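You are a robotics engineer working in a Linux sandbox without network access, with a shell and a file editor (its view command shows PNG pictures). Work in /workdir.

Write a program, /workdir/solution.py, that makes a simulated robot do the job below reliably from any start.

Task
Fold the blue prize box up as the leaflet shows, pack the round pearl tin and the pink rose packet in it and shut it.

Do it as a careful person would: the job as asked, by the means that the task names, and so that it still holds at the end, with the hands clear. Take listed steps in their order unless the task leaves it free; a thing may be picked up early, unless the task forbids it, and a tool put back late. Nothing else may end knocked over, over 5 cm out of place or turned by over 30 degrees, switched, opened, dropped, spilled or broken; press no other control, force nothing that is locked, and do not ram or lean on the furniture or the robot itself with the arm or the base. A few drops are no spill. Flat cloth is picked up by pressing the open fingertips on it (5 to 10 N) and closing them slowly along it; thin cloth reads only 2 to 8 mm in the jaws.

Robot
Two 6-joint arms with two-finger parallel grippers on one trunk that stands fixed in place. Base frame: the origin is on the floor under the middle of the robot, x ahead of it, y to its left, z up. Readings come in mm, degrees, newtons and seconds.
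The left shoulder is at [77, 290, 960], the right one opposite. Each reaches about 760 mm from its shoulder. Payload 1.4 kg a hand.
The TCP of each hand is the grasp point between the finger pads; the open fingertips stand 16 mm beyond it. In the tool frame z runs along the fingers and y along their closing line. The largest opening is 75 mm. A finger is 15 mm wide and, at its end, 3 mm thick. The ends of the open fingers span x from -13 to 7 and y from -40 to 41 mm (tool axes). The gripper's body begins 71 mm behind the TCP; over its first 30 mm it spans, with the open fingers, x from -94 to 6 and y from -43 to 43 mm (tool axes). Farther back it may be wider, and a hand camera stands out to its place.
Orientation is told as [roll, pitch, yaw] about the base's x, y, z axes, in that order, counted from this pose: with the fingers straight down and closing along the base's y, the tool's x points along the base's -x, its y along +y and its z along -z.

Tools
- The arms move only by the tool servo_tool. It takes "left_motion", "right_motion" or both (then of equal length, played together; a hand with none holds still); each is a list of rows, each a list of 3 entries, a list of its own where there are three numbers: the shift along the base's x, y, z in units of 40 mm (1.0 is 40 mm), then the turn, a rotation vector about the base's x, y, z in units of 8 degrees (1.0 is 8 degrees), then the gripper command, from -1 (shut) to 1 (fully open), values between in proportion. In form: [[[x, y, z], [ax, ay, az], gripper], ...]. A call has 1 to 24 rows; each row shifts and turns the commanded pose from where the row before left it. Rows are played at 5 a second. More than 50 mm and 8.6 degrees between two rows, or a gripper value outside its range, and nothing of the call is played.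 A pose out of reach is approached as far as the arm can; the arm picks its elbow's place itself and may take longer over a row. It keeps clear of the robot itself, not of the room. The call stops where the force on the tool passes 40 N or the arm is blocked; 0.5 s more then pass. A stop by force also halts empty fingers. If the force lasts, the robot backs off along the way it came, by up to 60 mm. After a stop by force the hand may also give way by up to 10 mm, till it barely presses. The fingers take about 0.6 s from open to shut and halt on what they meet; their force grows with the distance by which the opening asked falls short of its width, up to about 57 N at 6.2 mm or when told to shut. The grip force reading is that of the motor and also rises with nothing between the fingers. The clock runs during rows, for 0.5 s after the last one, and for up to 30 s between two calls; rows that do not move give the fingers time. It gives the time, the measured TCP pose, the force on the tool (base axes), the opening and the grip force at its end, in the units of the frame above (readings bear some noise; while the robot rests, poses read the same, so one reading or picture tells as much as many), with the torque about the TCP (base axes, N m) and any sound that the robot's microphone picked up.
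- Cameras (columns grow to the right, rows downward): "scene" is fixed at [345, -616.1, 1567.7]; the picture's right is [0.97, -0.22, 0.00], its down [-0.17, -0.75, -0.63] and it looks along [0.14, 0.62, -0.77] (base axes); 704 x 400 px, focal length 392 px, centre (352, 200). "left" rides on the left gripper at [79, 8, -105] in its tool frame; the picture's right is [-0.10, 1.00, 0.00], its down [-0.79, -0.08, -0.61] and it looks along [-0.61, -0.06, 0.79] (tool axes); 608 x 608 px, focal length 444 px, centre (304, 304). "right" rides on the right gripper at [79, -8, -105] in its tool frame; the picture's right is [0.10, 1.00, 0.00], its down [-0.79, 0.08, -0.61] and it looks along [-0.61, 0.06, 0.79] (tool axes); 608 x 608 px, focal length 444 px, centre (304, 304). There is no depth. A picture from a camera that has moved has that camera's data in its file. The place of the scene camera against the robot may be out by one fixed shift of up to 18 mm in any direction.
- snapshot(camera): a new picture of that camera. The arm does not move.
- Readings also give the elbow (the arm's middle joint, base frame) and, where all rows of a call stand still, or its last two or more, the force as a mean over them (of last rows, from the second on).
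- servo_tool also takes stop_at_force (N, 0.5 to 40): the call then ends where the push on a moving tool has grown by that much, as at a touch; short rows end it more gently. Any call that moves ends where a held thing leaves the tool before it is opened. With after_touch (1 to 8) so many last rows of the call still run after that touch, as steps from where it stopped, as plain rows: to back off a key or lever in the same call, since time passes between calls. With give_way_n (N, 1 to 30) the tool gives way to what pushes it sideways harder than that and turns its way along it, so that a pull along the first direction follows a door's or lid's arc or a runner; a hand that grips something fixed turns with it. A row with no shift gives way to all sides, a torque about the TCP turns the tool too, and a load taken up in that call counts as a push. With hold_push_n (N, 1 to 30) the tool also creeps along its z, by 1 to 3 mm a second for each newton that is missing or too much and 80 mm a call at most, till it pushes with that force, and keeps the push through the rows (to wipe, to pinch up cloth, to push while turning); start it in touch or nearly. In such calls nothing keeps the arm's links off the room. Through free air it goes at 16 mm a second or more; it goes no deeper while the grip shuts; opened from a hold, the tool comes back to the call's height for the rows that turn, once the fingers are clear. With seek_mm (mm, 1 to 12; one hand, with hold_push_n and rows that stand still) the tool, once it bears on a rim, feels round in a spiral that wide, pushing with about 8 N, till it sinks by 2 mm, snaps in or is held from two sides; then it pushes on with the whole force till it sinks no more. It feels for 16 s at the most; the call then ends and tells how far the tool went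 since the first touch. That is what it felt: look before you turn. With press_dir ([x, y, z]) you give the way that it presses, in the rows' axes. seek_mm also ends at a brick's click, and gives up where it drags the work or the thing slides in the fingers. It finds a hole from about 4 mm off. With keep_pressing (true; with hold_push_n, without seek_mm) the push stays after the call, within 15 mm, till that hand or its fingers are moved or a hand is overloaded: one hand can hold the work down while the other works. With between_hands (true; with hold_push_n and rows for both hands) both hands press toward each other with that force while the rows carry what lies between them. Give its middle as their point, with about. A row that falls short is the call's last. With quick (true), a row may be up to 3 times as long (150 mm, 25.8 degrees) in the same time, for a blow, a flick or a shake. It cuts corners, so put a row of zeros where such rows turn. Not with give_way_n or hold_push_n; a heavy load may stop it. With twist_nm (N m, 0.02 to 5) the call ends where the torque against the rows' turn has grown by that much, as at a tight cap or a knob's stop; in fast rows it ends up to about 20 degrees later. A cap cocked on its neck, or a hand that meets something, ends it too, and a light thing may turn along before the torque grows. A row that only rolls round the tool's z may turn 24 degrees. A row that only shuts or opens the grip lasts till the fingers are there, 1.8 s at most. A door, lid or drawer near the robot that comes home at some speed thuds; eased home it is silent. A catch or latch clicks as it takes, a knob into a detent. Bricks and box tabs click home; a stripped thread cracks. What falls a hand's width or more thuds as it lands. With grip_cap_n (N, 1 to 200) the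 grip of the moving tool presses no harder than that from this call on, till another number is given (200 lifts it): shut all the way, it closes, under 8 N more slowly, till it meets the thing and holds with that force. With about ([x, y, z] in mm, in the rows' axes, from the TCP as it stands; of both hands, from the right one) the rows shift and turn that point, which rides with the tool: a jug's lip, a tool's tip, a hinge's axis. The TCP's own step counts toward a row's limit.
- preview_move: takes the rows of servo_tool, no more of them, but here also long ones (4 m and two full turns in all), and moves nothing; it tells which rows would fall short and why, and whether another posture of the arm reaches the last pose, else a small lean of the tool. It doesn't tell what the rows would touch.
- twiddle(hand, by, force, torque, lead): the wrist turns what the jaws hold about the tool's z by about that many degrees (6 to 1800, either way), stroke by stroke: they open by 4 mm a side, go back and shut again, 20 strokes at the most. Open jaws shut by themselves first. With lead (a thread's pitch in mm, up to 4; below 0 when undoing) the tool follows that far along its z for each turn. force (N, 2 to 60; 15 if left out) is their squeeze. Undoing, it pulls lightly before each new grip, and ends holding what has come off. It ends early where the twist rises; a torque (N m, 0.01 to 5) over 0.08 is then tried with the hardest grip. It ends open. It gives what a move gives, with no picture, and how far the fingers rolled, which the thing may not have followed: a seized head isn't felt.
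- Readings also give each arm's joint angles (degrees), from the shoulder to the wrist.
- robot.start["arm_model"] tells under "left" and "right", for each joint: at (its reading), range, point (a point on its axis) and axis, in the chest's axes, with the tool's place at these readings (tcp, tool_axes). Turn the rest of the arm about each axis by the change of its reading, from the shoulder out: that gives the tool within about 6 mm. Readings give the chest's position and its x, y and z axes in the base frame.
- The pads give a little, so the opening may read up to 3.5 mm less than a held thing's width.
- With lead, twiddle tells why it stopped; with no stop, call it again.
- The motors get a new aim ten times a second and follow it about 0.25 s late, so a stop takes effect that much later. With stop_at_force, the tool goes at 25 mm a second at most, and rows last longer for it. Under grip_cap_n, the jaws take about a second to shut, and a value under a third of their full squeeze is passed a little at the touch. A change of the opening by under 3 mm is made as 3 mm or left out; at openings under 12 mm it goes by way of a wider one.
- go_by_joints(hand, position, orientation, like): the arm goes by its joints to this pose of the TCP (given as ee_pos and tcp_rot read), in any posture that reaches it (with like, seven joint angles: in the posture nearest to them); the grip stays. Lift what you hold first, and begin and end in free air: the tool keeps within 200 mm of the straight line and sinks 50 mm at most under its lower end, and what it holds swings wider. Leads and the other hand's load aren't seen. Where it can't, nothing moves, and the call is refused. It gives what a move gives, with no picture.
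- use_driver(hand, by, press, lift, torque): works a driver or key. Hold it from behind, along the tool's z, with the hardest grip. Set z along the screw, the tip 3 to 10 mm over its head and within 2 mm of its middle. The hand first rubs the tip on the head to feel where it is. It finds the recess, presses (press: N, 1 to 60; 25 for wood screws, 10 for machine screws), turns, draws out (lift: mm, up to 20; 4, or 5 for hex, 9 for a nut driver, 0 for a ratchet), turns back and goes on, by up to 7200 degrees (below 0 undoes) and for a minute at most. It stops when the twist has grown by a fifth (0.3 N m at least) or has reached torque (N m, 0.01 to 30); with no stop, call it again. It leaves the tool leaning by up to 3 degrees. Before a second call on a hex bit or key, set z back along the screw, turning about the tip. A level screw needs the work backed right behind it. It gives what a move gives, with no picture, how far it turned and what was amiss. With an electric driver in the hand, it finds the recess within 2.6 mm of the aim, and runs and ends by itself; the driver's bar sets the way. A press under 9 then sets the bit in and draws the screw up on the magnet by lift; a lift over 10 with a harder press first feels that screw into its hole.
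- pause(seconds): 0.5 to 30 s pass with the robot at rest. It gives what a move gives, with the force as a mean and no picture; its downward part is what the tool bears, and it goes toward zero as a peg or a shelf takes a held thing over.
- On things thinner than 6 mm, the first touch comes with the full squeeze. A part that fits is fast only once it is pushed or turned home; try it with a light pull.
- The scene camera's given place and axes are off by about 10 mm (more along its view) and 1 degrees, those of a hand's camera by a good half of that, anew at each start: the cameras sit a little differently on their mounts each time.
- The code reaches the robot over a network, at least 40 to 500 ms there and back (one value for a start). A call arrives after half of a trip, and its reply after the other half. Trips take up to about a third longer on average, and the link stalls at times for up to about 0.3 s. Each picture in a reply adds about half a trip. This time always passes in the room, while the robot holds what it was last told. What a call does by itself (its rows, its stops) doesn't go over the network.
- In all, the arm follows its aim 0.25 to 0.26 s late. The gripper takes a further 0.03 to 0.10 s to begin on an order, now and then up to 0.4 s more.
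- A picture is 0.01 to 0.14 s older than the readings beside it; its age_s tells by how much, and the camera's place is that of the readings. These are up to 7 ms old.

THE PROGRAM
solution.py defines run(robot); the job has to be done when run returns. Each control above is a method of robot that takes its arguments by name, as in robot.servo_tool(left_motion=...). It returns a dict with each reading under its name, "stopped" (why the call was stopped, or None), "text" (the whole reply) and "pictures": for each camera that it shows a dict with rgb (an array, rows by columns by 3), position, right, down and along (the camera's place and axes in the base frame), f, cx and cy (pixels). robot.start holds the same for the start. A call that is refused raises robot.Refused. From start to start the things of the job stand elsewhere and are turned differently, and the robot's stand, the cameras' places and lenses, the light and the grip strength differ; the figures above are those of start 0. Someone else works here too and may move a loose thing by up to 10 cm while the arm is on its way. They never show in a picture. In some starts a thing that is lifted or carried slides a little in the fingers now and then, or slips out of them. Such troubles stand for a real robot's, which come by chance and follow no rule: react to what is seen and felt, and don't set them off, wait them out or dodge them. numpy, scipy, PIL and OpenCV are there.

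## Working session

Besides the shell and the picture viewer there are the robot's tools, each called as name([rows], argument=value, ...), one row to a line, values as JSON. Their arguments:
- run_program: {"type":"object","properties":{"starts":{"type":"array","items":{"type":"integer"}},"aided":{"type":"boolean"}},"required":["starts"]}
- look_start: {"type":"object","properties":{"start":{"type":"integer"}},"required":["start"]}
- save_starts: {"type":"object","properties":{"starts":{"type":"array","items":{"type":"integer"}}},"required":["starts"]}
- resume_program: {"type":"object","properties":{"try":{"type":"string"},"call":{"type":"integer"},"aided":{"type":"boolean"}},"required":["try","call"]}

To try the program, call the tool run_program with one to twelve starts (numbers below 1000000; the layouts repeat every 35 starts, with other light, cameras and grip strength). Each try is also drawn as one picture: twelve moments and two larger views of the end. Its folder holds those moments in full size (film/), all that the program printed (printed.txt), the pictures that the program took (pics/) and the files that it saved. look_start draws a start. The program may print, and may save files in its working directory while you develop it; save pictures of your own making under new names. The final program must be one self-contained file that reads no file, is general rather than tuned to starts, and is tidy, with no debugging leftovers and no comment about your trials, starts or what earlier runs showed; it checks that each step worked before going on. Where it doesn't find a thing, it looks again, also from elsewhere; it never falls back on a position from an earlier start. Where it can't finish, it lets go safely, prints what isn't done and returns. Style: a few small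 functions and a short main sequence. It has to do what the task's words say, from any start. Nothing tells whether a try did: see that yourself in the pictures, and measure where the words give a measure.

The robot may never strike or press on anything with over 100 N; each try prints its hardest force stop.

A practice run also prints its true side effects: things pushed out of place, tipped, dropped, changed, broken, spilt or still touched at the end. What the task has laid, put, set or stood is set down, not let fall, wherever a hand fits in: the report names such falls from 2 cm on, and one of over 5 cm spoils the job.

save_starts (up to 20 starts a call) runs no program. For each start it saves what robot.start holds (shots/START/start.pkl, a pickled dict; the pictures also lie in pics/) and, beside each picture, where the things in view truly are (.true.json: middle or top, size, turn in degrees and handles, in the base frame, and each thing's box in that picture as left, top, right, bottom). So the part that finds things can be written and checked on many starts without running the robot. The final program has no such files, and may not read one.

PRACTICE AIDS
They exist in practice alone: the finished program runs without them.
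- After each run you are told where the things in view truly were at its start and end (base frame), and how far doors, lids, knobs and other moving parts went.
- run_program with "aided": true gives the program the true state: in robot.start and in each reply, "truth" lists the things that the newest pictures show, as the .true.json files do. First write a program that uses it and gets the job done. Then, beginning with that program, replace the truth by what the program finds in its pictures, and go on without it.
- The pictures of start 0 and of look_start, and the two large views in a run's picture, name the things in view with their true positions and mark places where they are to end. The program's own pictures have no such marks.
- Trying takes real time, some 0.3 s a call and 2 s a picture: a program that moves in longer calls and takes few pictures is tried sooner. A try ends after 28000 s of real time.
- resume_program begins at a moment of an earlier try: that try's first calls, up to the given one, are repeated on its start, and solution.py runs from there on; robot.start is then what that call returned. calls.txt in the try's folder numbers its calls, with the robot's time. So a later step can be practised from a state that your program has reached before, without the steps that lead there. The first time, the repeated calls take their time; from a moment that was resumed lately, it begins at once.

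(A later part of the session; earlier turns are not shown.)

```bash
cd /workdir; cat src/g_fold.py src/h_look.py
```

```text
# ---------------------------------------------------------------- folding

SIDEWAYS = (0, 10, -10, 20, -20, 30, -30)
ROLES = (("left", "right"), ("right", "left"))


def finger_ribs(axes, ahead, opening):
    """The long edges of the shut fingers, or of the hindmost open finger's pad: lower ends and slants."""
    faces = [(-np.sign(axes[:, 1] @ ahead) * opening / 2, 0)] if opening else [(-2.2, -0.22), (2.2, 0.22)]
    ribs = np.array([((x, y, 0), (dx, dy, -1)) for (x, dx), (y, dy) in product([(4.5, 0), (-4.5, -1)], faces)]) @ axes.T
    return ribs[:, 0], ribs[:, 1] / np.maximum(ribs[:, 1, 2:], 0.1)


def leaning_on(axes, edge, depth, ahead, opening=0):
    """Where the fingertips are when they touch an edge ahead of them and reach depth mm below it."""
    ends, slants = finger_ribs(axes, ahead, opening)
    level = np.min(ends[:, 2]) + depth
    return edge - ahead * np.max((ends + slants * np.maximum(level - ends[:, 2:], 0)) @ ahead) - Z * level


def pressing(spot, hand, push):
    """The route and stances of a hand that holds the card down."""
    def route(axes):
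        return [Aim((*spot, CARD + 3), axes), Aim((*spot, CARD), axes, push=push)]
    return route, stances(-HANDS[hand] * Y, (20, 0, 10, 30, 40), (0, 15, -15, 30, -30), range(0, 360, 30))


def rocking(spot, hand, push):
    """The route and stances of a hand that lowers the raised lid onto the other's finger, then holds it down."""
    press, choices = pressing(spot, hand, push)

    def route(axes):
        near, pressed = press(axes)
        return [near.but(65 * Z)] * 3 + [near.but(9 * Z, rows=6), pressed.but(push=push, rows=6)]
    return route, choices


def clamping(spot, hand, push):
    """The route and stances of a hand that holds a side wall upright."""
    def route(axes):
        place = Aim((*spot, 20), axes, 40)
        return [place, place.but(opening=0, rows=5), place.but(opening=0, push=push)]
    return route, stances(-HANDS[hand] * Y, (20, 10, 30, 40), [8 * HANDS[hand] * -np.sign(spot[0])], (0, 180))


def sweeping(arc, depth=None, opening=0, rising=1.5, backs=(16, 8, 0, 24), inset=11):
    """The route and stances of a finger that takes a panel by its edge along an arc.
    With no depth to get under it, the edge is lifted off the table by friction alone."""
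    depth = np.clip(arc[0][0][2], 0, 11) if depth is None else depth
    ahead, clearance = unit((arc[0][2] - arc[0][1]) * (1, 1, 0)), arc[0][0][2] - depth
    bearing = -3 * Z * (abs(clearance) < 1)

    def route(axes):
        path, back = [], max(np.degrees(np.arcsin(axes[:, 2] @ ahead)), 0)
        for edge, out, fold_way, push, rows in arc:
            progress = np.clip((1 + out @ ahead) * rising, 0, 1)
            hand, gap = turn(np.cross(Z, ahead) * back * progress) @ axes, opening * (1 - 0.6 * progress)
            by_face = leaning_on(hand, edge, depth, ahead, gap)
            by_end = leaning_on(hand, edge - inset * out, 0, ahead, gap)
            if by_face @ ahead < by_end @ ahead:
                path.append(Aim(by_face, hand, gap, push, rows, fold_way))
            else:
                path.append(Aim(by_end, hand, gap, 1.3 * push, rows, fold_way))
        seat, end = path[0], path[-1].but(-15 * fold_way, push=0 * Z, rows=3)
        run_up = (9 + 3 * np.clip(depth - 12, 0, 12) * (inset > 11)) * ahead
        return [seat.but(8 * Z - 1.2 * run_up, push=0 * Z), seat.but(-run_up, push=bearing, rows=3),
                seat.but(push=seat.push + bearing, rows=4, feel=ahead)] + path[1:] + [end, end.but(20 * (Z - ahead), rows=2)]
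    if opening:
        least = np.degrees(np.arcsin(np.clip((CARD + 3 - clearance) / opening, -0.2, 1)))
        return route, stances(ahead, least + vec(5, 0, 12), SIDEWAYS, (90, -90))
    choices = stances(ahead, backs, SIDEWAYS, (90, -90)) + stances(ahead, np.subtract(backs, 9), SIDEWAYS, [0])
    overhangs = [np.max(finger_ribs(axes, ahead, 0)[1] @ ahead) for _, axes in choices]
    return route, [(cost + 20 * max(overhang + 0.1, 0) ** 2, axes)
                   for (cost, axes), overhang in zip(choices, overhangs) if overhang < 0.27]


def swinging(arc, hand):
    """The route and stances of a finger that swings an upright ear round by its top edge."""
    def route(axes):
        path = []
        for edge, out, fold_way, push, rows in arc:
            tip = leaning_on(axes, edge, 14, unit(fold_way * (1, 1, 0))) + out * (axes @ vec(7, 0, 14) @ out)
            path.append(Aim(tip, axes, 0, push, rows, fold_way))
        return [path[0].but(-14 * path[0].way, push=0 * Z)] * 3 + path[1:] + [path[-1].but(25 * Z - 15 * fold_way, push=0 * Z)]
    return route, stances(-HANDS[hand] * Y, (15, 0, 30), (0, 15, -15), range(0, 360, 30))


def lifting(spot, hand, push):
    """The route and stances of a hand that lifts the box's front a little by a side wall, then holds it down."""
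    clamp, choices = clamping(spot, hand, push)

    def route(axes):
        place, shut, pressed = clamp(axes)
        lifted, inward = shut.placed(15 * Z, turn(2.7 * X)).but(rows=3), -np.sign(spot[0])
        upright = pressed.but(2.5 * inward * X, axes=turn(8 * inward * Y) @ axes)
        return [place, shut] + [lifted] * 3 + [shut.but(rows=4)] + [pressed] * 5 + [upright]
    return route, choices


def rolling(arc):
    """The route and stances of a hand that raises the front wall, rolls the inner wall over it and pinches them."""
    def route(axes):
        back = np.degrees(np.arcsin(-axes[1, 2]))

        def jaws(y, z, opening, lean, *more):
            tilt = turn(-lean * X)
            return Aim(vec(arc[0][0][0], y, z) + tilt @ Y * opening / 2, tilt @ turn(back * X) @ axes, opening, *more)
        path = sweeping(arc, 17, 0, 0.3)[0](axes)[:-2]
        return path[:1] * 2 + path + [
            jaws(83, 84, 42, 20, (0, -3.2, 0), 5, -Y), jaws(67, 82, 42, 20, (0, -4.5, -2), 4, -Y),
            jaws(56, 72, 46, 30, (0, -3, -4), 4, -unit(Y + Z)), jaws(50, 60, 46, 32, (0, -1.5, -5.5), 4, -Z),
            jaws(56, 48, 32, 28, (0, -2.5, -8), 8, -Z), jaws(48, 32, 36, 16, (0, -4, -7), 5, -Z),
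            jaws(58, 23, 25, 8, (0, -4, -4), 4, -Z),
            jaws(75, 20, 7, 0, (0, -4, -3), 4), jaws(75, 20, 7, 0, (0, -4, -6), 5, -Y),
            jaws(35, 25, 70, 0, (0, 0, 0), 4), jaws(35, 95, 70, 0)]
    return route, stances(-Y, (30, 22), SIDEWAYS[:5], (90, -90))


def spanning(arc):
    """The route and stances of an open hand with one finger on the lid and the other behind the back wall."""
    def route(axes):
        path = []
        for spot, out, fold_way, push, rows in arc:
            lean = turn(X * min(42, np.degrees(np.arccos(np.clip((spot[1] + 84) / 77, 0, 1)))))
            path.append(Aim(spot - lean @ Y * 39.5 + 1.5 * Z * (out[1] > 0.8), lean @ axes, 75, push, rows, fold_way))
        return ([path[0].but(vec(0, -45, 8), push=0 * Z), path[0].but(-25 * Y, push=0 * Z, rows=3)] + path
                + [path[-1].but(10 * Z, push=0 * Z, rows=3)])
    return route, stances(Y, [0], SIDEWAYS[:3], (90, -90))


def fold_job(world, roles, stroke, panel, spot, steps, held, hold, flat="floor", holding=pressing):
    """A job in which one hand moves a spot on a panel's edge while the other holds down the panel named flat.
    A step gives the crease angles, the force along the fold, the force into the edge and its number of rows."""
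    shapes, arc = [with_angles(world["creases"], step[0]) for step in steps], []
    for angles, (_, lift, press, rows) in zip(shapes, steps):
        edge, out, fold_way = on_panel(angles, panel, spot, flat)
        arc.append((edge, out, fold_way, lift * fold_way - press * out, rows))
    moving = [name for name, row in zip(NAMES, CARRIED_BY - CARRIED_BY[NAMES.index(flat)])
              if np.any(row * np.ptp(shapes, axis=0))]
    gripped = [] if holding in (pressing, rocking) else ["far side" if held[0] > 0 else "near side"]
    against = -0.7 * np.mean([step[3] for step in arc], axis=0) * (1, 1, 0)
    return {roles[0]: (*stroke(arc), raised_card(shapes[0], flat, moving)),
            roles[1]: (*holding(held, roles[1], against - hold * Z),
                       np.concatenate([raised_card(angles, flat, gripped) for angles in shapes]))}


def about(point, rotation_vector):
    """The shift and turn that make up a turn about a point."""
    frame = turn(rotation_vector)
    return point - frame @ point, frame


def handling(spot, moves, dwell=0):
    """The route and stances of a hand that grips a wall of the tray and takes the box through these moves."""
    def route(axes):
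        place = Aim((*spot, 22), axes, 45)
        shut = place.but(opening=0, rows=5)
        path = [place, shut] + [shut.placed(*move) for move in moves]
        path[len(path) // 2].rows += dwell
        return path
    return route, stances(-Y if abs(spot[0]) > 80 else X, (15, 5, -5, 27, 35), [0], (0, 180))


# ---------------------------------------------------------------- looking

HIGH_LOOKOUTS = (290, 330, 230, 0, -4, -5), (350, 270, 270, 0, -24, 0), PARKED
LOW_LOOKOUTS = (400, 150, 150, -10, 0, -40), (400, 110, 110, -25, 0, 10), (340, 140, 90, 0, -10, -80)
SPARE_LOOKOUTS = (330, 170, 260, 0, -15, -35), (450, 300, 260, 0, -22, -95)
WIDE_SCALES = 45, 30, 20, 14, 10, 7, 5, 3, 2, 1, 1


def shots_from(rig, pose, calibrate=False):
    park(rig, pose)
    return [rig.shot(hand, calibrate) for hand in HANDS]


def share_seen(expected, seen):
    return (seen.sum() + 20) / (expected.sum() + 40)


def first_guess(world, pairs, yaw):
    """How well the flat box fits these pairs of shots when it lies about this way round, and the fitted world."""
    world = deepcopy(world)
    world.reset(BOX_POSE, (420, 0, yaw), 0)
    world.search_box(sum(pairs, []), (180, 320))
    return share_seen(*np.sum([world.fit(pair, WIDE_SCALES) for pair in reversed(pairs)], axis=0)), world


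def survey(rig):
    """Finds the flat box, and from it how the arms and cameras are out of true. Gives the shots taken."""
    lookouts = HIGH_LOOKOUTS
    for _ in range(4):
        pairs = [shots_from(rig, pose, calibrate=True) for pose in lookouts]
        share, world = max((first_guess(rig.world, pairs, yaw) for yaw in (0, 180)), key=lambda guess: guess[0])
        if share < 0.7:
            lookouts = HIGH_LOOKOUTS + LOW_LOOKOUTS[:1]
        elif world["box"][5] > 90:
            rig.robot, rig.world = Mirrored(rig.robot), World()
        else:
            rig.world = world
            return sum(pairs + [look(rig, pose=pose) for pose in LOW_LOOKOUTS], [])
    raise Failed("the flat box is not to be seen")


def recognise(world, shots, changes):
    """How well the box fits shots taken after a step that was to bring creases to these angles, and the fitted
    world. The step may have come off wholly, partly or not at all, and the box may be somewhere else."""
    guesses = []
    for moved, done in product((False, True), (1, 0, 0.65, 0.3) if changes else [1]):
        guess = deepcopy(world)
        guess.loosen(6)
        for crease, angle in changes.items():
            way = angle - world.angle(crease)
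            guess.expect(crease, angle - (1 - done) * way, 4 + 0.1 * abs(way))
        if moved:
            guess.search_box(shots, (140, 140))
        lengths = np.array(guess.fit(shots))
        changed = [NAMES.index(crease) for crease in changes or NAMES]
        guesses.append(((share_seen(*lengths) + share_seen(*lengths[:, changed])) / 2, guess))
        if guesses[-1][0] > 0.85:
            break
    return max(guesses, key=lambda guess: guess[0])


def look(rig, changes=(), pose=PARKED):
    """Brings the estimate of the box up to date, from elsewhere if need be. Gives the shots taken."""
    for place in (pose, *SPARE_LOOKOUTS):
        shots = shots_from(rig, place)
        share, world = recognise(rig.world, shots, dict(changes))
        DEBUG(rig, 'look', (share, world))
        if share > 0.65:
            rig.world = world
            return shots
    raise Failed("the box is not to be made out")


def still_there(rig, hands):
    """Whether the hands that hover over the box see it where it was."""
    world = deepcopy(rig.world)
    world.loosen(0.5)
    expected, seen = world.fit([rig.shot(hand) for hand in hands], (12, 8, 5, 3, 2, 1, 1))
    DEBUG(rig, 'glance', (share_seen(expected, seen), world, expected.sum()))
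    if share_seen(expected, seen) > 0.7:
        rig.world = world
    return share_seen(expected, seen) > 0.5 or expected.sum() < 300


class Table:
    """The clear part of the table: its near edge, and for each y how far it reaches till the leaflet or its end."""

    def __init__(self, world, shots):
        xs, ys = np.arange(100, 900, 4), np.arange(-800, 800, 4)
        cells, votes = grid(xs, ys, [TABLE]), np.zeros((len(xs) * len(ys), HIDDEN + 1))
        for shot in shots:
            view = world.camera(shot)[0]
            nearness = np.linalg.norm(cells - view.position, axis=1) ** -4
            votes[range(len(cells)), shot.kind_at(view.pixels(cells))] += nearness
        votes[:, HIDDEN] = 1200.0 ** -4
        origin, frame = world.box()
        card = np.uint8(panel_at((cells - origin) @ frame) >= 0).reshape(len(xs), -1)
        kinds = np.where(cv2.dilate(card, np.ones((5, 5))), HIDDEN, np.argmax(votes, axis=1).reshape(card.shape))
        wood = np.select([kinds == WOOD, np.isin(kinds, (BLUE, PALE))], [1, -1])
        near = np.argmin(np.cumsum(wood[xs < 420][:, np.abs(ys) < 250].sum(axis=1)))
        across = np.cumsum(wood[near:near + 60].sum(axis=0))
        own = slice(np.argmin(across[ys < 0]) + 1, np.sum(ys < 0) + np.argmax(across[ys >= 0]))
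        blocked = cv2.morphologyEx(np.uint8(wood[near + 40:, own] < 0), cv2.MORPH_OPEN, np.ones((17, 17)))
        blocked[-1] = 1
        self.edge, self.ys, self.ends = xs[near] + 2, ys[own], xs[near + 40 + np.argmax(blocked, axis=0)]
        self.kinds = kinds

    def room(self, points):
        """How far points lie inside the table's sides and the leaflet."""
        return np.min([np.interp(points[..., 1], self.ys, self.ends) - points[..., 0],
                       points[..., 1] - self.ys[0], self.ys[-1] - points[..., 1]], axis=0)

    def obstacles(self):
        """Points on the leaflet, which leans back, and on whatever may stand beside the table."""
        slope = [(end + 0.7 * height, y, TABLE + height) for y, end in zip(self.ys[::2], self.ends[::2])
                 for height in range(0, 270, 8)]
        return np.r_[slope, grid(range(200, 900, 15), self.ys[[0, -1]] + (-20, 20), TABLE + np.arange(0, 210, 15))]


def appearance(outline, colours, heights):
    """Points on and round a thing of 20 mm height, and what each kind of surface is worth there."""
    on = [np.c_[outline * size, [height] * len(outline)] for size, height in zip((0.9, 0.9, 0.5), heights)]
    around = [np.c_[outline + unit(outline) * gap, [20] * len(outline)] for gap in (5, 12, 20)]
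    return np.concatenate(on + around), np.repeat([colours, -np.array(colours)], 3 * len(outline), axis=0)


ROUND = np.array([turn(Z * angle)[:2, 0] for angle in range(0, 360, 30)])
OBLONG = np.array([spot for spot in grid(np.linspace(-45, 45, 5), (-22.5, 0, 22.5)) if spot[1] or abs(spot[0]) == 45])
GIFTS = {"pearl tin": (appearance(25 * ROUND, (-1, -1, -1, 1, 0), (20, 20, 20)), [0], 25 * ROUND),
         "rose packet": (appearance(OBLONG, (-1, -1, 1, 0, 0), (20, 1, 20)), range(-90, 90, 30), OBLONG)}
```

```bash
cd /workdir; cat src/i_jobs.py src/j_pack.py src/k_main.py
```

```text
# ---------------------------------------------------------------- the leaflet's steps, each as a choice of jobs

ENDS = {"far": 1, "near": -1}
FRONT = ["front", "rim", "inner", "far front ear", "near front ear"]


def swing(crease, start, top, lift):
    """Steps that fold a panel past its place and hold it there, since it springs back by two fifths."""
    angles = np.linspace(start, top, int((top - start) / 18) + 2)[1:]
    steps = [({crease: angle}, np.interp(angle, (50, 110), (lift, 3)), np.interp(angle, (25, 55, 90), (6.5, 4, 0)), 3)
             for angle in angles]
    return [({crease: start}, 0, np.interp(start, (30, 80), (5, 0)), 3)] + steps + [({crease: top}, 3, 0, 25)]


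def sliding(world, pose):
    """Drags the flat card to a pose under two fingers."""
    origin, frame = world.box()
    shift, yaw = (vec(*pose[:2], origin[2]) - origin) @ frame, pose[2] - world["box"][5]

    def dragging(hand, spot):
        ends = [turn(Z * yaw * share) @ spot + shift * share for share in (0, 0.5, 1)]
        pull = 2.8 * unit(ends[2] - ends[0]) - 5 * Z

        def route(axes):
            return ([Aim(spot + 4 * Z, axes), Aim(spot, axes, push=-5 * Z)] + [Aim(end, axes, push=pull) for end in ends]
                    + [Aim(ends[2], axes)])
        return route, pressing(spot, hand, None)[1], raised_card(world["creases"])
    return [{"left": dragging("left", vec(-20, 110, 2)), "right": dragging("right", vec(-20, -230, 2))}]


def side_tilt(world, end, depth):
    """Starts a side's crease: the side is held on the table while the card is lifted by the opposite one."""
    flip, side, other = ENDS[end], end + " side", "near side" if end == "far" else "far side"
    start, bent = world.angle(side), world.angle(other)
    steps = [({side: angle, other: bent + give}, lift, 6, rows) for angle, give, lift, rows in (
        (start, 0, 0, 3), (start + 3, 1, 0.5, 3), (14, 4, 1.3, 3), (28, 4, 1.3, 3), (43, 5, 1.5, 3), (43, 5, 1.5, 15),
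        (30, 3, 0.8, 3), (18, 1, 0.4, 3))]
    steps[0][0][side] = 0
    return [fold_job(world, roles, partial(sweeping, depth=depth, opening=opening), other,
                     (-139.4 * flip, 30 * HANDS[roles[0]]), steps, (105 * flip, 15 * HANDS[roles[1]]), 12, side)
            for roles, opening in product(ROLES, (0, 75) if bent > 6 else [0])]


def side_fold(world, end, depth):
    side = end + " side"
    return [fold_job(world, roles, partial(sweeping, depth=depth, opening=opening), side,
                     (139.4 * ENDS[end], 40 * HANDS[roles[0]]), swing(side, world.angle(side), 133, 3.8),
                     (0, 20 * HANDS[roles[1]]), 16) for roles, opening in product(ROLES, (0, 75))]


def ear_fold(world, ear):
    side, (_, way, _) = PANELS[ear][:2]
    flip, roles, start = ENDS[ear.split()[0]], ROLES[int(way < 0)], world.angle(ear)
    steps = [({ear: angle, side: 85}, 1.5, 0, 3) for angle in np.linspace(start, 150, 6)[1:]]
    steps = [({ear: start}, 0, 0, 3)] + steps + [(steps[-1][0], 1.3, 0, 20)]
    return [fold_job(world, roles, partial(swinging, hand=roles[0]), ear, (137.5 * flip, 117 * way), steps,
                     (93.5 * flip, -50 * way), 6, holding=clamping)]


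def front_roll(world):
    start = max(world.angle("front"), 11)
    steps = [({"front": start}, 0, 4, 3)] + [({"front": front, "rim": rim, "inner": inner}, *forces)
                                             for front, rim, inner, *forces in (
        (start - 3, 5, 5, 1.5, 5, 3), (start, 6, 6, 2.2, 5.5, 3), (26, 9, 8, 3.2, 5.5, 4), (45, 9, 8, 3, 4, 3),
        (62, 8, 8, 2.5, 2, 3), (76, 8, 8, 2.3, 0, 3))]
    return [fold_job(world, ROLES[0], rolling, "inner", (0, 182.4), steps, (94 * flip, -35), 12, holding=lifting)
            for flip in (1, -1)]


def rim_press(world):
    """Presses the rolled front wall's tabs into their slots."""
    def route(axes):
        return [Aim((0, 78, 58), axes), Aim((0, 78, 51), axes, push=-5 * Z, rows=4),
                Aim((0, 78, 51), axes, push=-10 * Z, rows=4)]
    return [{"left": (route, stances(-Y, (0, 10), SIDEWAYS[:3], [0]), raised_card(world["creases"], without=FRONT))}]


def carrying(world, pose):
    """Takes the box to a pose by its front wall."""
    origin, frame = world.box()
    shift, yaw = (vec(*pose[:2], origin[2]) - origin) @ frame, pose[2] - world["box"][5]
    moves = [(shift * share, turn(Z * yaw * share)) for share in (1 / 3, 2 / 3, 1)]
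    return [{"left": (*handling((0, 78), moves), raised_card(world["creases"], without=FRONT))}]


def wing_tilt(world, end, depth):
    """Starts a wing's crease: the wing is held on the table while the box is tipped onto it."""
    flip, wing = ENDS[end], end + " wing"
    moves = [about(vec(90 * flip, 0, 1.3), Y * flip * angle) for angle in (0, 15, 30, 45, 45, 30, 22, 15, 8, 0)]
    press, choices = pressing((105 * flip, -215), "right", -12 * Z)
    card = np.concatenate([raised_card(with_angles(world["creases"], {wing: angle}), wing) for angle in (0, 22, 45)])
    return [{"left": (*handling((0, 78), moves, 15), raised_card(world["creases"], without=FRONT)),
             "right": (lambda axes: press(axes)[:1] + press(axes), choices, card)}]


def wing_fold(world, end, depth):
    flip, wing = ENDS[end], end + " wing"
    return [fold_job(world, ROLES[1], partial(sweeping, depth=depth, opening=opening), wing, (126.9 * flip, -205),
                     swing(wing, world.angle(wing), 150, 4.2), (offset * flip, -170), 11)
            for opening, offset in ((0, 10), (75, 0))]


def back_tilt(world):
    """Starts the back wall's crease by tipping the tray onto it, which leaves the lid raised off the table."""
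    moves = [about(vec(0, -HALF_Y, 1.3), X * angle) for angle in (15, 30, 45, 45, 30, 15, 5, 0)]
    return [{"left": (*handling((HALF_X * flip, -10), moves, 15), raised_card(world["creases"], without=[end + " side"]))}
            for end, flip in ENDS.items()]


def flap_fold(world):
    start = max(world.angle("flap"), 28)
    steps = [({"flap": start}, 0, 0, 3)] * 2 + [({"flap": start}, 4.2, 4, 3)] + swing("flap", start, 122, 4.2)[1:]
    steps = [({**angles, "back": 0, "lid": 0}, *rest) for angles, *rest in steps]
    return [fold_job(world, ROLES[1], partial(sweeping, depth=16, rising=0.15, backs=(35, 28, 42)), "flap", (0, -322.7),
                     steps, (0, -205), 13, holding=rocking)]


def back_fold(world):
    """Stands the back wall up and starts the lid's crease, while the front wall is held."""
    back, lid = world.angle("back"), world.angle("lid")
    steps = [(back, lid, 0, 0, 3)] + [(angle, lid + give, 1, 0.8, 4)
                                      for angle, give in ((25, 4), (45, 8), (65, 10), (85, 12)) if angle > back + 5]
    steps += [(90, 22, 1.5, 0.3, 4), (90, 32, 1.6, 0.3, 4), (90, 32, 1.6, 0.3, 15), (75, 26, 0.5, 0, 4), (52, 18, 0, 0, 4)]

    def holding(axes):
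        place = Aim((0, 78, 26), axes, 40)
        return [place, place.but(opening=0, rows=5), place.but(opening=0, push=-3 * Z)]
    return lid_job(world, partial(sweeping, depth=22, rising=0.25, backs=(35, 28, 42), inset=70), -282.7, steps,
                   holding, stances(-Y, [0], SIDEWAYS[:5], (90, -90)))


def lid_shut(world):
    """Lowers the lid against a stop at the front wall, which then tucks the flap in."""
    start = vec(world.angle("back"), world.angle("lid"), 0, 0)
    steps = [(*step, 4) for step in np.linspace(start, (90, max(55, start[1] + 3), 2, 0), 5)] + [
        (90, 64, 2.7, 0, 4), (90, 70, 2.7, 0, 4), (90, 70, 2.2, 0, 1), (90, 70, 2.2, 0, 1), (90, 70, 2.6, -0.6, 1),
        (90, 70, 4, -2.4, 1), (90, 75, 4.1, -2.7, 4), (90, 80, 3.9, -3, 4), (90, 81, 3.4, 0, 1), (90, 85, 5, 0, 4),
        (90, 88, 5, 0, 4)]

    def tucking(axes):
        stop = Aim((0, 88, 36), axes, 70, -0.1 * Z)
        return [stop.but(10 * Y, push=0 * Z)] + [stop] * 8 + [Aim((0, y, z), axes, 70, -push * Z, rows) for y, z, push, rows in (
            (108, 40, 0, 1), (108, 86, 0, 1), (85, 78, 0.1, 4), (68, 72, 0.1, 5), (70, 61, 0.1, 1), (72, 58, 0.1, 1),
            (100, 60, 0, 1))]
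    return lid_job(world, spanning, -192, steps, tucking, stances(-Y, (25, 32, 18), [0], [0]))


def lid_job(world, stroke, spot, steps, route, choices):
    """A job in which the right hand moves back wall and lid, and the left one works at the front wall."""
    steps = [({"back": back, "lid": lid}, *rest) for back, lid, *rest in steps]
    job = fold_job(world, ROLES[1], stroke, "lid", (0, spot), steps, (0, 0), 0)
    return [{**job, "left": (route, choices, raised_card(world["creases"], without=FRONT + ["flap"]))}]


# ---------------------------------------------------------------- the tin and the packet

INSIDE = vec(-82, -72), vec(82, 66)         # corners of the floor that wings and flap leave free
IN_BOX = {"pearl tin": [(42, 25), (-42, 25), (45, -30), (-45, -30)],
          "rose packet": [(-38, -3, 90), (-20, -32, 0), (38, -3, 90), (20, -32, 0), (0, 28, 0)]}


def outline_of(gift, pose):
    outline = GIFTS[gift][2]
    return np.c_[outline, [20] * len(outline)] @ turn(Z * pose[2]).T + (*pose[:2], TABLE)


def find_gift(rig, gift, shots):
    """Notes where a gift lies, looking from other places if these shots do not show it."""
    for pose in (*HIGH_LOOKOUTS, *SPARE_LOOKOUTS, None):
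        rig.gifts[gift], score = rig.world.search(shots, GIFTS[gift][0], vec(480, np.mean(rig.table.ys), 0), (276, 456),
                                                  GIFTS[gift][1])
        DEBUG(rig, 'gift', (gift, rig.gifts[gift], score))
        if score > 0.55:
            return
        shots = pose and shots_from(rig, pose)
    raise Failed(f"the {gift} is not to be seen")


def is_packed(rig, gift):
    origin, frame = rig.world.box()
    outline = ((outline_of(gift, rig.gifts[gift]) - origin) @ frame)[:, :2]
    return np.all((outline > INSIDE[0]) & (outline < INSIDE[1]))


def moving_gift(rig, gift, hand, target, spin, cost):
    """The job of taking a gift to a place in the base frame, turned by spin."""
    (origin, frame), pose = rig.world.box(), rig.gifts[gift]
    start, end = (vec((*pose[:2], TABLE), (*target, TABLE)) - origin) @ frame
    others = [(outline_of(name, place) - origin) @ frame for name, place in rig.gifts.items() if name != gift]
    card = np.concatenate([raised_card(rig.world["creases"]), *others])
    crossed = cdist(card[:, :2], np.linspace(start, end, 20)[:, :2]).min(axis=1) < 65
    height = np.max(card[crossed, 2], initial=0) + 18

    def route(axes):
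        low = Aim(start + Z * (4 + 37 * abs(axes[2, 1]) + 4 * abs(axes[2, 0])), axes, 75)
        shut = low.but(opening=0, rows=6)
        way = [shut.but((end - start) * share + height * Z, axes=turn(Z * spin * share) @ axes)
               for share in np.linspace(0, 1, 7)]
        return [low, shut] + way + [way[-1].but((8 - height) * Z), way[-1].but((CARD - 2 - height) * Z, rows=3),
                                    way[-1].but((CARD - 2 - height) * Z, opening=64, rows=4), way[-1].but(opening=64)]
    outward = unit((origin + frame @ start - arm_root(hand)) * (1, 1, 0)) @ frame
    lengthwise = turn(Z * pose[2])[:, 0] @ frame
    aheads = [turn(Z * yaw) @ outward for yaw in range(-90, 91, 30)] if gift == "pearl tin" else [lengthwise, -lengthwise]
    choices = [(cost + extra + (axes[2, 1] * 8) ** 2, axes) for ahead in aheads
               for extra, axes in stances(ahead, (0, 12, -12, 24, -24, 36, -36), (0, 7, -7, 13, -13), [0])]
    return {hand: (route, choices, card)}


def move_gift(rig, gift, targets):
    """One try at taking a gift to the first of these targets (x, y and maybe yaw) that suits a hand."""
    pose = rig.gifts[gift]
    for target, hand in product(targets, sorted(HANDS, key=lambda hand: -HANDS[hand] * pose[1])):
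        spins = (target[2] - pose[2]) % 180 - vec(0, 180) if len(target) > 2 else (0, 40, -40)
        with suppress(Failed):
            path = plan(rig, *[moving_gift(rig, gift, hand, target[:2], spin, (spin / 90) ** 2) for spin in spins])[hand]
            break
    else:
        raise Failed(f"the hands cannot get at the {gift}")
    rig.go(hand, *path[:APPROACH], pace=40, rest=1)
    seen, score = rig.world.search([rig.shot(hand)], GIFTS[gift][0], pose, (24, 24), np.divide(GIFTS[gift][1], 5), 6)
    DEBUG(rig, 'gift', (gift, seen, score))
    if score > 0.5:
        shift = vec(*(seen - pose)[:2], 0) @ rig.world.box()[1]
        rig.go(hand, *[aim.but(shift, rows=aim.rows) for aim in path[APPROACH - 1:APPROACH + 3]], grip_cap_n=20)
        DEBUG(rig, hand, 'grip', {})
        if not (36 < rig.state(hand).opening < 58 and rig.go(hand, *path[APPROACH + 3:-2])):
            rig.go(hand, *letting_go(rig.state(hand), 75))
        rig.go(hand, rig.in_box(rig.aim[hand]), grip_cap_n=200)
    find_gift(rig, gift, look(rig))


def pack(rig, gift):
    origin, frame = rig.world.box()
    targets = [(*(origin + frame @ vec(x, y, 0))[:2], *np.add(yaw, rig.world["box"][5])) for x, y, *yaw in IN_BOX[gift]]
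    others = np.concatenate([outline_of(name, pose) for name, pose in rig.gifts.items() if name != gift])
    move_gift(rig, gift, [target for target in targets if cdist(outline_of(gift, (*target, 0)), others).min() > 9])


def working_zone(rig):
    """Points that the card covers now, while it is folded and on its way there."""
    stops = rig.world.state[BOX_POSE], folding_place(rig, *TRAY_PLACE), folding_place(rig, *TRAY_PLACE) + (0, 25, 0)
    poses = [pose for start, end in zip(stops, stops[1:]) for pose in np.linspace(start, end, 4)]
    return cKDTree(np.concatenate([FACE_POINT @ turn(Z * yaw).T + (x, y, TABLE + 18) for x, y, yaw in poses]))


def is_aside(rig, gift):
    return working_zone(rig).query(outline_of(gift, rig.gifts[gift]))[0].min() > 22


def put_aside(rig, gift):
    pose, radius = rig.gifts[gift], np.linalg.norm(GIFTS[gift][2], axis=1).max()
    spots = grid(np.arange(max(rig.table.edge + radius + 20, 280), 620, 15), rig.table.ys[::4], [TABLE + 20])
    others = [(*place[:2], TABLE) for name, place in rig.gifts.items() if name != gift]
    spare = np.min([rig.table.room(spots) - 20, working_zone(rig).query(spots)[0] - 35, cdist(spots, others)[:, 0] - 90], axis=0)
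    reach = cdist(spots[:, :2], [arm_root(hand)[:2] for hand in HANDS]).min(axis=1)
    costs = np.linalg.norm(spots[:, :2] - pose[:2], axis=1) + 3 * np.maximum(reach - 480, 0) + 1000 * (spare < radius)
    move_gift(rig, gift, spots[np.argsort(costs)[:24:4], :2])


# ---------------------------------------------------------------- the job

TRAY_PLACE, LID_PLACE = (139.4, 15), (126.9, 80)    # how far the flat edges reach from the middle, and the best y


def folding_place(rig, reach, y):
    """Where both hands get at the card, with its near edge either well over the table's edge or well inside it."""
    xs = np.arange(355.0, 440)
    overhang = rig.table.edge - (xs - reach)
    room = np.min(rig.table.ends[np.abs(rig.table.ys - y + 70) < 230]) - xs - reach
    costs = (np.abs(xs - 390) + 30 * np.maximum(18 - np.abs(overhang), 0) + 5 * np.maximum(rig.table.edge + 55 - xs, 0)
             + 2 * np.maximum(32 - room, 0))
    return vec(xs[np.argmin(costs)], y, 0)


def is_at(rig, pose):
    return np.all(np.abs(rig.world.state[BOX_POSE] - pose) < (6, 18, 3))


def hook_depth(rig, end, spot):
    """How far a finger may reach below an edge of the flat card, if that hangs over the table's edge."""
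    origin, frame = rig.world.box()
    return 10 if (origin + frame @ vec(spot[0] * ENDS[end], spot[1], 0))[0] < rig.table.edge else None


def until(done, what, attempt, tries=3):
    for _ in range(tries):
        if done():
            return
        DEBUG(None, 'step', what)
        attempt()
    if not done():
        raise Failed(what + " did not come off")


def work(rig, jobs, changes=()):
    """Does one of these jobs and looks at what has come of it."""
    follow(rig, plan(rig, *jobs))
    return look(rig, changes)


def bring_box(rig, jobs, pose):
    def attempt():
        if follow(rig, plan(rig, *jobs(rig.world, pose))):
            way = np.abs(pose - rig.world.state[BOX_POSE])
            rig.world.reset(BOX_POSE, pose, 3 + 0.15 * way + 0.03 * way.max())
        look(rig)
    until(lambda: is_at(rig, pose), "moving the box", attempt, tries=5)


def crease(rig, name, least, rest, jobs, **others):
    """Works a crease until it stays at the least angle; rest is where it should come to lie."""
    until(lambda: rig.world.angle(name) > least, "folding the " + name,
          lambda: work(rig, jobs(rig.world), {name: rest, **others}))


def raise_sides(rig):
    def depth(end):
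        return hook_depth(rig, end, (139.4, 0))
    for end, other in (("far", "near"), ("near", "far")):
        if depth(end) is None:
            crease(rig, end + " side", 6, 11, lambda world: side_tilt(world, end, depth(other)))
    for end in ENDS:
        crease(rig, end + " side", 76, 86, lambda world: side_fold(world, end, depth(end)))


def lock_front(rig):
    until(lambda: rig.world.angle("inner") > 80, "rolling the front wall over",
          lambda: work(rig, front_roll(rig.world), {"front": 90, "rim": 81, "inner": 98}))
    work(rig, rim_press(rig.world))


def raise_wings(rig):
    for end in ENDS:
        if hook_depth(rig, end, (126.9, -205)) is None:
            crease(rig, end + " wing", 7, 14, lambda world: wing_tilt(world, end, None))
    for end in ENDS:
        crease(rig, end + " wing", 85, 93, lambda world: wing_fold(world, end, hook_depth(rig, end, (126.9, -205))))


def prepare(rig):
    shots = survey(rig)
    rig.table = Table(rig.world, shots)
    rig.obstacles = rig.table.obstacles()
    for gift in GIFTS:
        find_gift(rig, gift, shots)
    park(rig)
    for gift in GIFTS:
        until(partial(is_aside, rig, gift), f"putting the {gift} aside", partial(put_aside, rig, gift), tries=4)
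    bring_box(rig, sliding, folding_place(rig, *TRAY_PLACE))


def fold_ears(rig):
    for ear in ("far front ear", "near front ear", "far back ear", "near back ear"):
        crease(rig, ear, 82, 89, partial(ear_fold, ear=ear))


def move_for_lid(rig):
    bring_box(rig, carrying, folding_place(rig, *LID_PLACE))


def raise_lid(rig):
    bring_box(rig, carrying, vec(max(rig.world["box"][0], rig.table.edge + 100), LID_PLACE[1], 0))
    crease(rig, "back", 8, 14, back_tilt)
    crease(rig, "flap", 55, 69, flap_fold)
    crease(rig, "back", 35, 44, back_fold, lid=13)


def pack_gifts(rig):
    for gift in GIFTS:
        until(partial(is_packed, rig, gift), f"packing the {gift}", partial(pack, rig, gift), tries=5)


def shut_box(rig):
    crease(rig, "lid", 85, 92, lid_shut, back=89, flap=88)


STEPS = prepare, raise_sides, fold_ears, lock_front, move_for_lid, raise_wings, raise_lid, pack_gifts, shut_box
```

```bash
cd /workdir; cat dev/lab.py dev/core.py dev/ed.py dev/L dev/dry.py dev/t4.py dev/t5.py; ls; ls tries 2>/dev/null | tail -5
```

```text
from core import *
LOG=open('log.txt','w')
def log(*a): print(*[np.round(x,1) if isinstance(x,(np.ndarray,float)) else x for x in a],file=LOG,flush=True)
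TN={'front':'front wall','rim':'wall top','inner':'inner wall','back':'back wall','lid':'lid','flap':'lid flap'}
SH={n:''.join(w[0] for w in n.split()).upper() if ' ' in n else n for n in NAMES}
RIG=[]
_init=Rig.__init__
def _i(s,robot): RIG[:]=[s]; _init(s,robot)
Rig.__init__=_i
def slim(r): return {k:v for k,v in r.items() if k not in('pictures','truth')}
class Spy:
    """wraps the robot: counts calls, keeps truth and pictures"""
    def __init__(s,robot): s.r=robot; s.start=robot.start; s.Refused=robot.Refused; s.n=0; s.T={}; s.note(robot.start); Spy.me=s; s.t0=time.time()
    def note(s,r):
        for t in r.get('truth',[]): s.T[t['name']]=t
        s.seen={t['name'] for t in r.get('truth',[])}
    def __getattr__(s,name):
        def call(**k):
            r=getattr(s.r,name)(**k); s.n+=1; s.note(r); g=RIG[0]
            if name=='snapshot':
                with open('rec.pkl','ab') as f: pickle.dump(dict(cam=k['camera'],n=s.n,pic=r['pictures'][k['camera']],truth=dict(s.T),seen=s.seen,mirrored=isinstance(g.robot,Mirrored),rig={k:v for k,v in g.__dict__.items() if k not in('robot','reading')},reading=slim(g.reading)),f)
            elif name=='preview_move':
                if 'fall short' in r['text']: log('   ?',r['text'].replace(' hand would fall short','').replace('the arm would meet ','').split('; short')[0][:90])
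            else:
                for h in HANDS:
                    F=np.linalg.norm(r[h+'_wrist_force'])
                    if F>30: log('   F',s.n,h,np.round(r[h+'_wrist_force']))
                extra=[l.replace('out of reach, approached as far as the arm can','OOR') for l in r['text'].split('\n') if not any(l.startswith(x) for x in('stops so far','time_s','left_','right_','chest','left joints','right joints'))]
                if extra: log('   !',s.n,extra)
            return r
        return call
def true_angles(T,seen=None):
    mir=abs(T['blue prize box']['yaw'])<90; out={}
    for n in NAMES[1:]:
        t=TN.get(n) or n.replace('far','right' if mir else 'left').replace('near ','left ' if mir else 'right ').replace('wing','lid wing')
        t='blue prize box '+t
        if t in (seen if seen is not None else T): out[n]=T[t]['now']
    return out
def true_box(T):
    b=T['blue prize box']; mir=abs(b['yaw'])<90
    return vec(b['centre'][0],-b['centre'][1],-b['yaw']) if mir else vec(b['centre'][0],b['centre'][1],b['yaw']%360-180)
def true_item(T,k):
    m=-1 if abs(T['blue prize box']['yaw'])<90 else 1; t=T.get({'tin':'round pearl tin','packet':'pink rose packet'}[k])
    return vec(t['centre'][0],m*t['centre'][1],m*t['yaw']) if t else vec(0,0,0)*np.nan
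LAST={}
def show(rig,hand=None,tag=''):
    spy=Spy.me; a=[spy.n,tag]
    for h in ([hand] if isinstance(hand,str) else hand or []):
        st=rig.state(h); a+=[h[0]+'(%.0f,%.0f,%.0f)'%tuple(st.tip)]+(['o',st.opening] if abs(st.opening-rig.aim[h].opening)>2 else [])
    if 'blue prize box' in spy.T:
        b=spy.T['blue prize box']; now={SH[k]:v for k,v in true_angles(spy.T).items()}; now.update(zip(('x','y','yaw'),true_box(spy.T)),tilt=b['tilt'])
            if abs(v-(LAST.get(k,0) if hand else 0))>1.6: a.append(f'{k}={v:.0f}'); LAST[k]=v
    log(*a)
def rpy(R):
    z=-R[:,2]; return f"lean({np.degrees(np.arcsin(z[0])):.0f},{np.degrees(np.arcsin(z[1])):.0f}) yaw {np.degrees(np.arctan2(-R[1,0],-R[0,0])):.0f}"
def told(paths): log('plan',*[h[0]+' '+rpy(p[5].axes) for h,p in paths.items()]); return paths
VERB=[]
def hook(rig,kind,a,paths=None):
    spy=Spy.me; T=spy.T; aided='blue prize box' in T
    if kind=='step': log('==',spy.n,a,'t=%d'%RIG[0].reading['time_s'])
    elif kind=='look':
        w=a[1]; A=true_angles(T,spy.seen) if aided else {}; p=w.state[BOX_POSE]
        log('look',spy.n,'%.2f'%a[0],'(%.0f,%.0f,%.0f)'%tuple(p),'e(%.0f,%.0f,%.1f)'%tuple(p-true_box(T)) if aided else '',*[f'{SH[k]}={w.angle(k):.0f}'+(f'/{A[k]:.0f}' if k in A else '') for k in NAMES[1:] if abs(w.angle(k)-rig.world.angle(k))>2.5 or abs(w.angle(k)-A.get(k,w.angle(k)))>3])
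    elif kind=='glance':
        old=rig.world; d=[rig.state(h).tip for h in HANDS]; rig.world=a[1]; d=[rig.state(h).tip-t for h,t in zip(HANDS,d)]; rig.world=old
        log(' glance',spy.n,'%.2f'%a[0],int(a[2]),*['(%.1f,%.1f,%.1f)'%tuple(x) for x in d])
    elif kind=='gift':
        e=a[1]-true_item(T,a[0].split()[1]) if aided else vec(0,0,0); log('gift',spy.n,a[0].split()[1],'%.2f'%a[2],'(%.0f,%.0f,%.0f)'%tuple(a[1]),'e(%.0f,%.0f,%.0f)'%(*e[:2],(e[2]+90)%180-90))
    else: show(rig,[kind]+[h for h in paths if h!=kind],'. '+a)
HOOK.append(hook)
import core
_plan=core.plan
def plan(rig,*jobs):
    t=time.time(); P=_plan(rig,*jobs); log(' plan %.0fs'%(time.time()-t),*[h[0]+' '+rpy(p[5].axes)+' o%d'%p[5].opening for h,p in P.items()]); return P
core.plan=plan
def play(g,steps):
    try:
        for s in steps:
            s(g)
            if s is prepare: log('table',g.table.edge,g.table.ys[[0,-1]],g.table.ends.min())
        log('DONE')
    except Failed as e: log('FAILED',e)
    show(g); log('real %.0f s'%(time.time()-Spy.me.t0))
def rundir(run): return sorted(glob.glob('/workdir/runs/'+('' if run=='-' else run)+'*'))[-1]
def records(run):
    with open(rundir(run)+'/rec.pkl','rb') as f:
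        while True:
            try: r=pickle.load(f)
            except EOFError: return
            if r.get('mirrored'): r['cam']=OTHER[r['cam']]; r['pic']=Mirrored.__new__(Mirrored).flipped('',r['pic'])
            yield r
def resume(robot,run,n):
    """rebuilds the rig from the picture record of call n"""
    r=next(r for r in records(run) if r['n']==n); spy=Spy(robot); rig=Rig.__new__(Rig); rig.__dict__.update(r['rig']); RIG[:]=[rig]
    spy.T={**r['truth'],**spy.T}; rig.robot=Mirrored(spy) if r['mirrored'] else spy; rig.reading=r['reading']; spy.n=n
    return rig
import glob,pickle,copy,time
HOOK=[]
def DEBUG(*a):
    for f in HOOK: f(*a)
for _f in sorted(glob.glob('/workdir/src/[a-y]_*.py')): exec(compile(open(_f).read(),_f,'exec'))
np.set_printoptions(suppress=True,linewidth=200)
def overlay(w,shot,gain=1.3):
    im=cv2.convertScaleAbs(shot.picture['rgb'],alpha=gain); v=w.box_view(shot); im[shot.kinds==HIDDEN]//=2; im[shot.kinds==HIDDEN,0]+=50
    for p in shot.edges.astype(int): im[p[1],p[0]]=(0,255,0)
    i,u,n,l=expected_edges(shot,v,w['creases']); gaps=shot.nearest_edges(u,n,8)[1] if len(u) else []
    for p,g in zip(u.astype(int),gaps): cv2.circle(im,tuple(map(int,p)),1,(255,255,0) if g<3 else (255,0,0),-1)
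    return im[::-1,::-1].copy()
def sub(f,a,b):
    f='/workdir/src/'+f+'.py'; s=open(f).read(); assert s.count(a)>=1,(f,a); open(f,'w').write(s.replace(a,b))
def cut(f,a,b,new):
    f='/workdir/src/'+f+'.py'; s=open(f).read(); i=s.index(a); j=s.index(b,i+1) if b else len(s); open(f,'w').write(s[:i]+new+s[j:])
#!/bin/bash
# L run [all]: short log; with a second argument "from,to" the full lines of those calls
cd /workdir
for d in $(ls -d runs/${1}*); do echo "#### $d"
if [ -z "$2" ]; then grep -v '^[0-9]* \. ' $d/log.txt | grep -v "${V:-^ plan\|^ glance}"; else awk -v a=${2%,*} -v b=${2#*,} '{n=($1+0>0)?$1:(($2+0>0&&$1!="plan")?$2:n)} n>=a&&n<=b' $d/log.txt; fi | sed 's/unseen.*//; s/\.0,/,/g; s/  */ /g; s/ x([^)]*)//; s/folding the //' | cut -c1-200 | awk '/^==/{printf "%s ",$0;next}1'; done
from lab import *
import lab,sys
lab.LOG=sys.stdout
START=pickle.load(open('/workdir/shots/15/start.pkl','rb'))
class Dummy: start=START
def dry(x,y,yaw,gap=None,**ang):
    g=Rig(Dummy()); w=g.world; w.state[w.part['box']]=(x,y,750,0,0,yaw); g.objection=lambda p:''
    inv={v:k for k,v in SH.items()}
    for k,v in ang.items(): w.expect(inv[k],v,.3)
    for h in HANDS: g.aim[h]=lookout(h,*PARKED)
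    if gap is not None:
        t=Table.__new__(Table); t.ys=np.arange(-440,440,4); t.ends=np.where(abs(t.ys+60)<260,x+139+gap,890); g.obstacles=t.obstacles()
    return g
def diag(rig,*jobs):
    out=[]
    for job in jobs:
        L=[options(rig,h,*job[h]) for h in job]; s=' '.join(f'{h[0]}:{len(l)}' for h,l in zip(job,L))
        if len(L)==2 and all(L):
            C=sorted(product(*L),key=lambda c:c[0][0]+c[1][0])[:2500]; G=np.array([gap_between(c[0][2][::3],c[1][2][::3]) for c in C]); s+=f' maxgap {G.max():.0f}'
            for c,gp in zip(C,G):
                if gp>45: s+=f' cost {c[0][0]+c[1][0]:.1f} '+' | '.join(rpy(o[1][0].axes).replace('lean','').replace(' yaw ','') for o in c); break
        elif all(L): s+=' '+rpy(L[0][0][1][0].axes)
        out.append(s)
    return ' || '.join(out)
def cost(rig,jobs):
    C=[(sum(o[0] for o in c),c) for job in jobs for c in product(*[options(rig,h,*job[h]) for h in job])]
    for k,c in sorted(C,key=lambda c:c[0])[:6000]:
        if len(c)==1 or gap_between(c[0][2][::3],c[1][2][::3])>40: return round(k,1)
    return '--'
def why(rig,hand,route,choices,card,top=2):
    box=rig.world.box(); tree=cKDTree(np.r_[card@box[1].T+box[0],rig.obstacles]); R=[]
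    for c,axes in choices:
        path=route(axes); aims=[a.placed(*box) for a in path+[above(path[0])]]; aims+=by_joints(hand,aims[-1],lookout(hand,*PARKED),9)[:5]; M={}
        def put(k,v,i): M[k]=min(M.get(k,(99,0)),(round(v),i))
        for i,a in enumerate(aims):
            q=aim_angles(hand,a); p=q+give_per_newton(hand,q)@a.push; b=arm_balls(hand,q,a.opening)
            for j in range(6): put(f'q{j+1}',min(min(q[j],p[j])-JOINT_MIN[j],JOINT_MAX[j]-max(q[j],p[j])),i)
            put('body',body_gap(hand,b),i); put('card',2*np.min(tree.query(b[:,:3])[0]-b[:,3]),i); put('table',np.min((b[:,2]-b[:,3])[b[:,3]>11])-760,i)
            if a.push.any(): put('cbody',body_gap(hand,arm_balls(hand,p,a.opening))-6,i); put('lead',(MOST_LEAD-np.linalg.norm(joint_lines(hand,p)[2][0]+a.axes@TIP-a.tip))/2,i)
        R.append((sorted((v,k) for k,v in M.items())[:3],rpy(axes)))
    for r in sorted(R,reverse=True)[:top]: print('   ',hand,r[1],' '.join(f'{k}={v[0]}@{v[1]}' for v,k in r[0]))
def explain(rig,*jobs):
    for job in jobs:
        for h in job:
            if len(options(rig,h,*job[h]))<3: why(rig,h,*job[h])
    return diag(rig,*jobs)
UP=dict(FS=86,NS=86); EARS=dict(FS=89,NS=89,FFE=90,NFE=90,FBE=88,NBE=88); TRAY=dict(EARS,front=90,rim=81,inner=98); WINGS=dict(TRAY,FW=93,NW=93)
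A={'tFhook':({},lambda w:side_tilt(w,'far',10)),'tFpry':({},lambda w:side_tilt(w,'far',None)),'tNpry':({},lambda w:side_tilt(w,'near',None)),'tN2':(dict(FS=11),lambda w:side_tilt(w,'near',None)),'tF2':(dict(NS=11),lambda w:side_tilt(w,'far',None)),
 'sF':(dict(FS=11),lambda w:side_fold(w,'far',None)),'sNhook':(dict(FS=86),lambda w:side_fold(w,'near',10)),'sN':(dict(FS=86,NS=11),lambda w:side_fold(w,'near',None)),
 **{SH[e]:(UP,partial(ear_fold,ear=e)) for e in NAMES if 'ear' in e.split()},'roll':(EARS,front_roll),'rim':(TRAY,rim_press)}
B={'tFW':(TRAY,lambda w:wing_tilt(w,'far',None)),'tNW':(TRAY,lambda w:wing_tilt(w,'near',None)),'FW':(dict(TRAY,FW=14),lambda w:wing_fold(w,'far',None)),'NWhook':(dict(TRAY,FW=93),lambda w:wing_fold(w,'near',10)),'NW':(dict(TRAY,FW=93,NW=14),lambda w:wing_fold(w,'near',None)),
 'tB':(WINGS,back_tilt),'flap':(dict(WINGS,back=14),flap_fold),'back':(dict(WINGS,back=14,flap=70),back_fold),'shut':(dict(WINGS,back=44,lid=13,flap=70),lid_shut)}
from dry import *
import sh
for n in range(35):
    T=sh.shot(n)[1]; r=[]
    g=dry(400,80,0,60,**dict(WINGS,back=44,lid=13,flap=70)); g.obstacles=np.zeros((1,3)); g.gifts={k:np.nan_to_num(true_item(T,k.split()[1])) for k in GIFTS}
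    for k in GIFTS:
        pose=g.gifts[k]
        if not pose[0]: continue
        h='left' if pose[1]>0 else 'right'; c=[]
        for x,y,*yaw in IN_BOX[k][:2]:
            spins=(yaw[0]-pose[2])%180-vec(0,180) if yaw else (0,40,-40)
            c.append(cost(g,[moving_gift(g,k,h,(400+x,80+y),s,(s/90)**2) for s in spins]))
        if '--' in c or min(c)>4: print(n,k,pose,*c)
from dry import *
import sh
for n,k in eval(sys.argv[1]):
    T=sh.shot(n)[1]; k=list(GIFTS)[k]
    g=dry(400,80,0,60,**dict(WINGS,back=44,lid=13,flap=70)); g.obstacles=np.zeros((1,3)); g.gifts={k:np.nan_to_num(true_item(T,k.split()[1])) for k in GIFTS}
    pose=g.gifts[k]; h='left' if pose[1]>0 else 'right'; print(n,k,pose)
    for x,y,*yaw in IN_BOX[k][:2]:
        for s in ([(yaw[0]-pose[2]+90)%180-90] if yaw else [0]): why(g,h,*moving_gift(g,k,h,(400+x,80+y),s,0)[h],top=1)
dev
old1
pics
runs
shots
solution.py
src
start0
```

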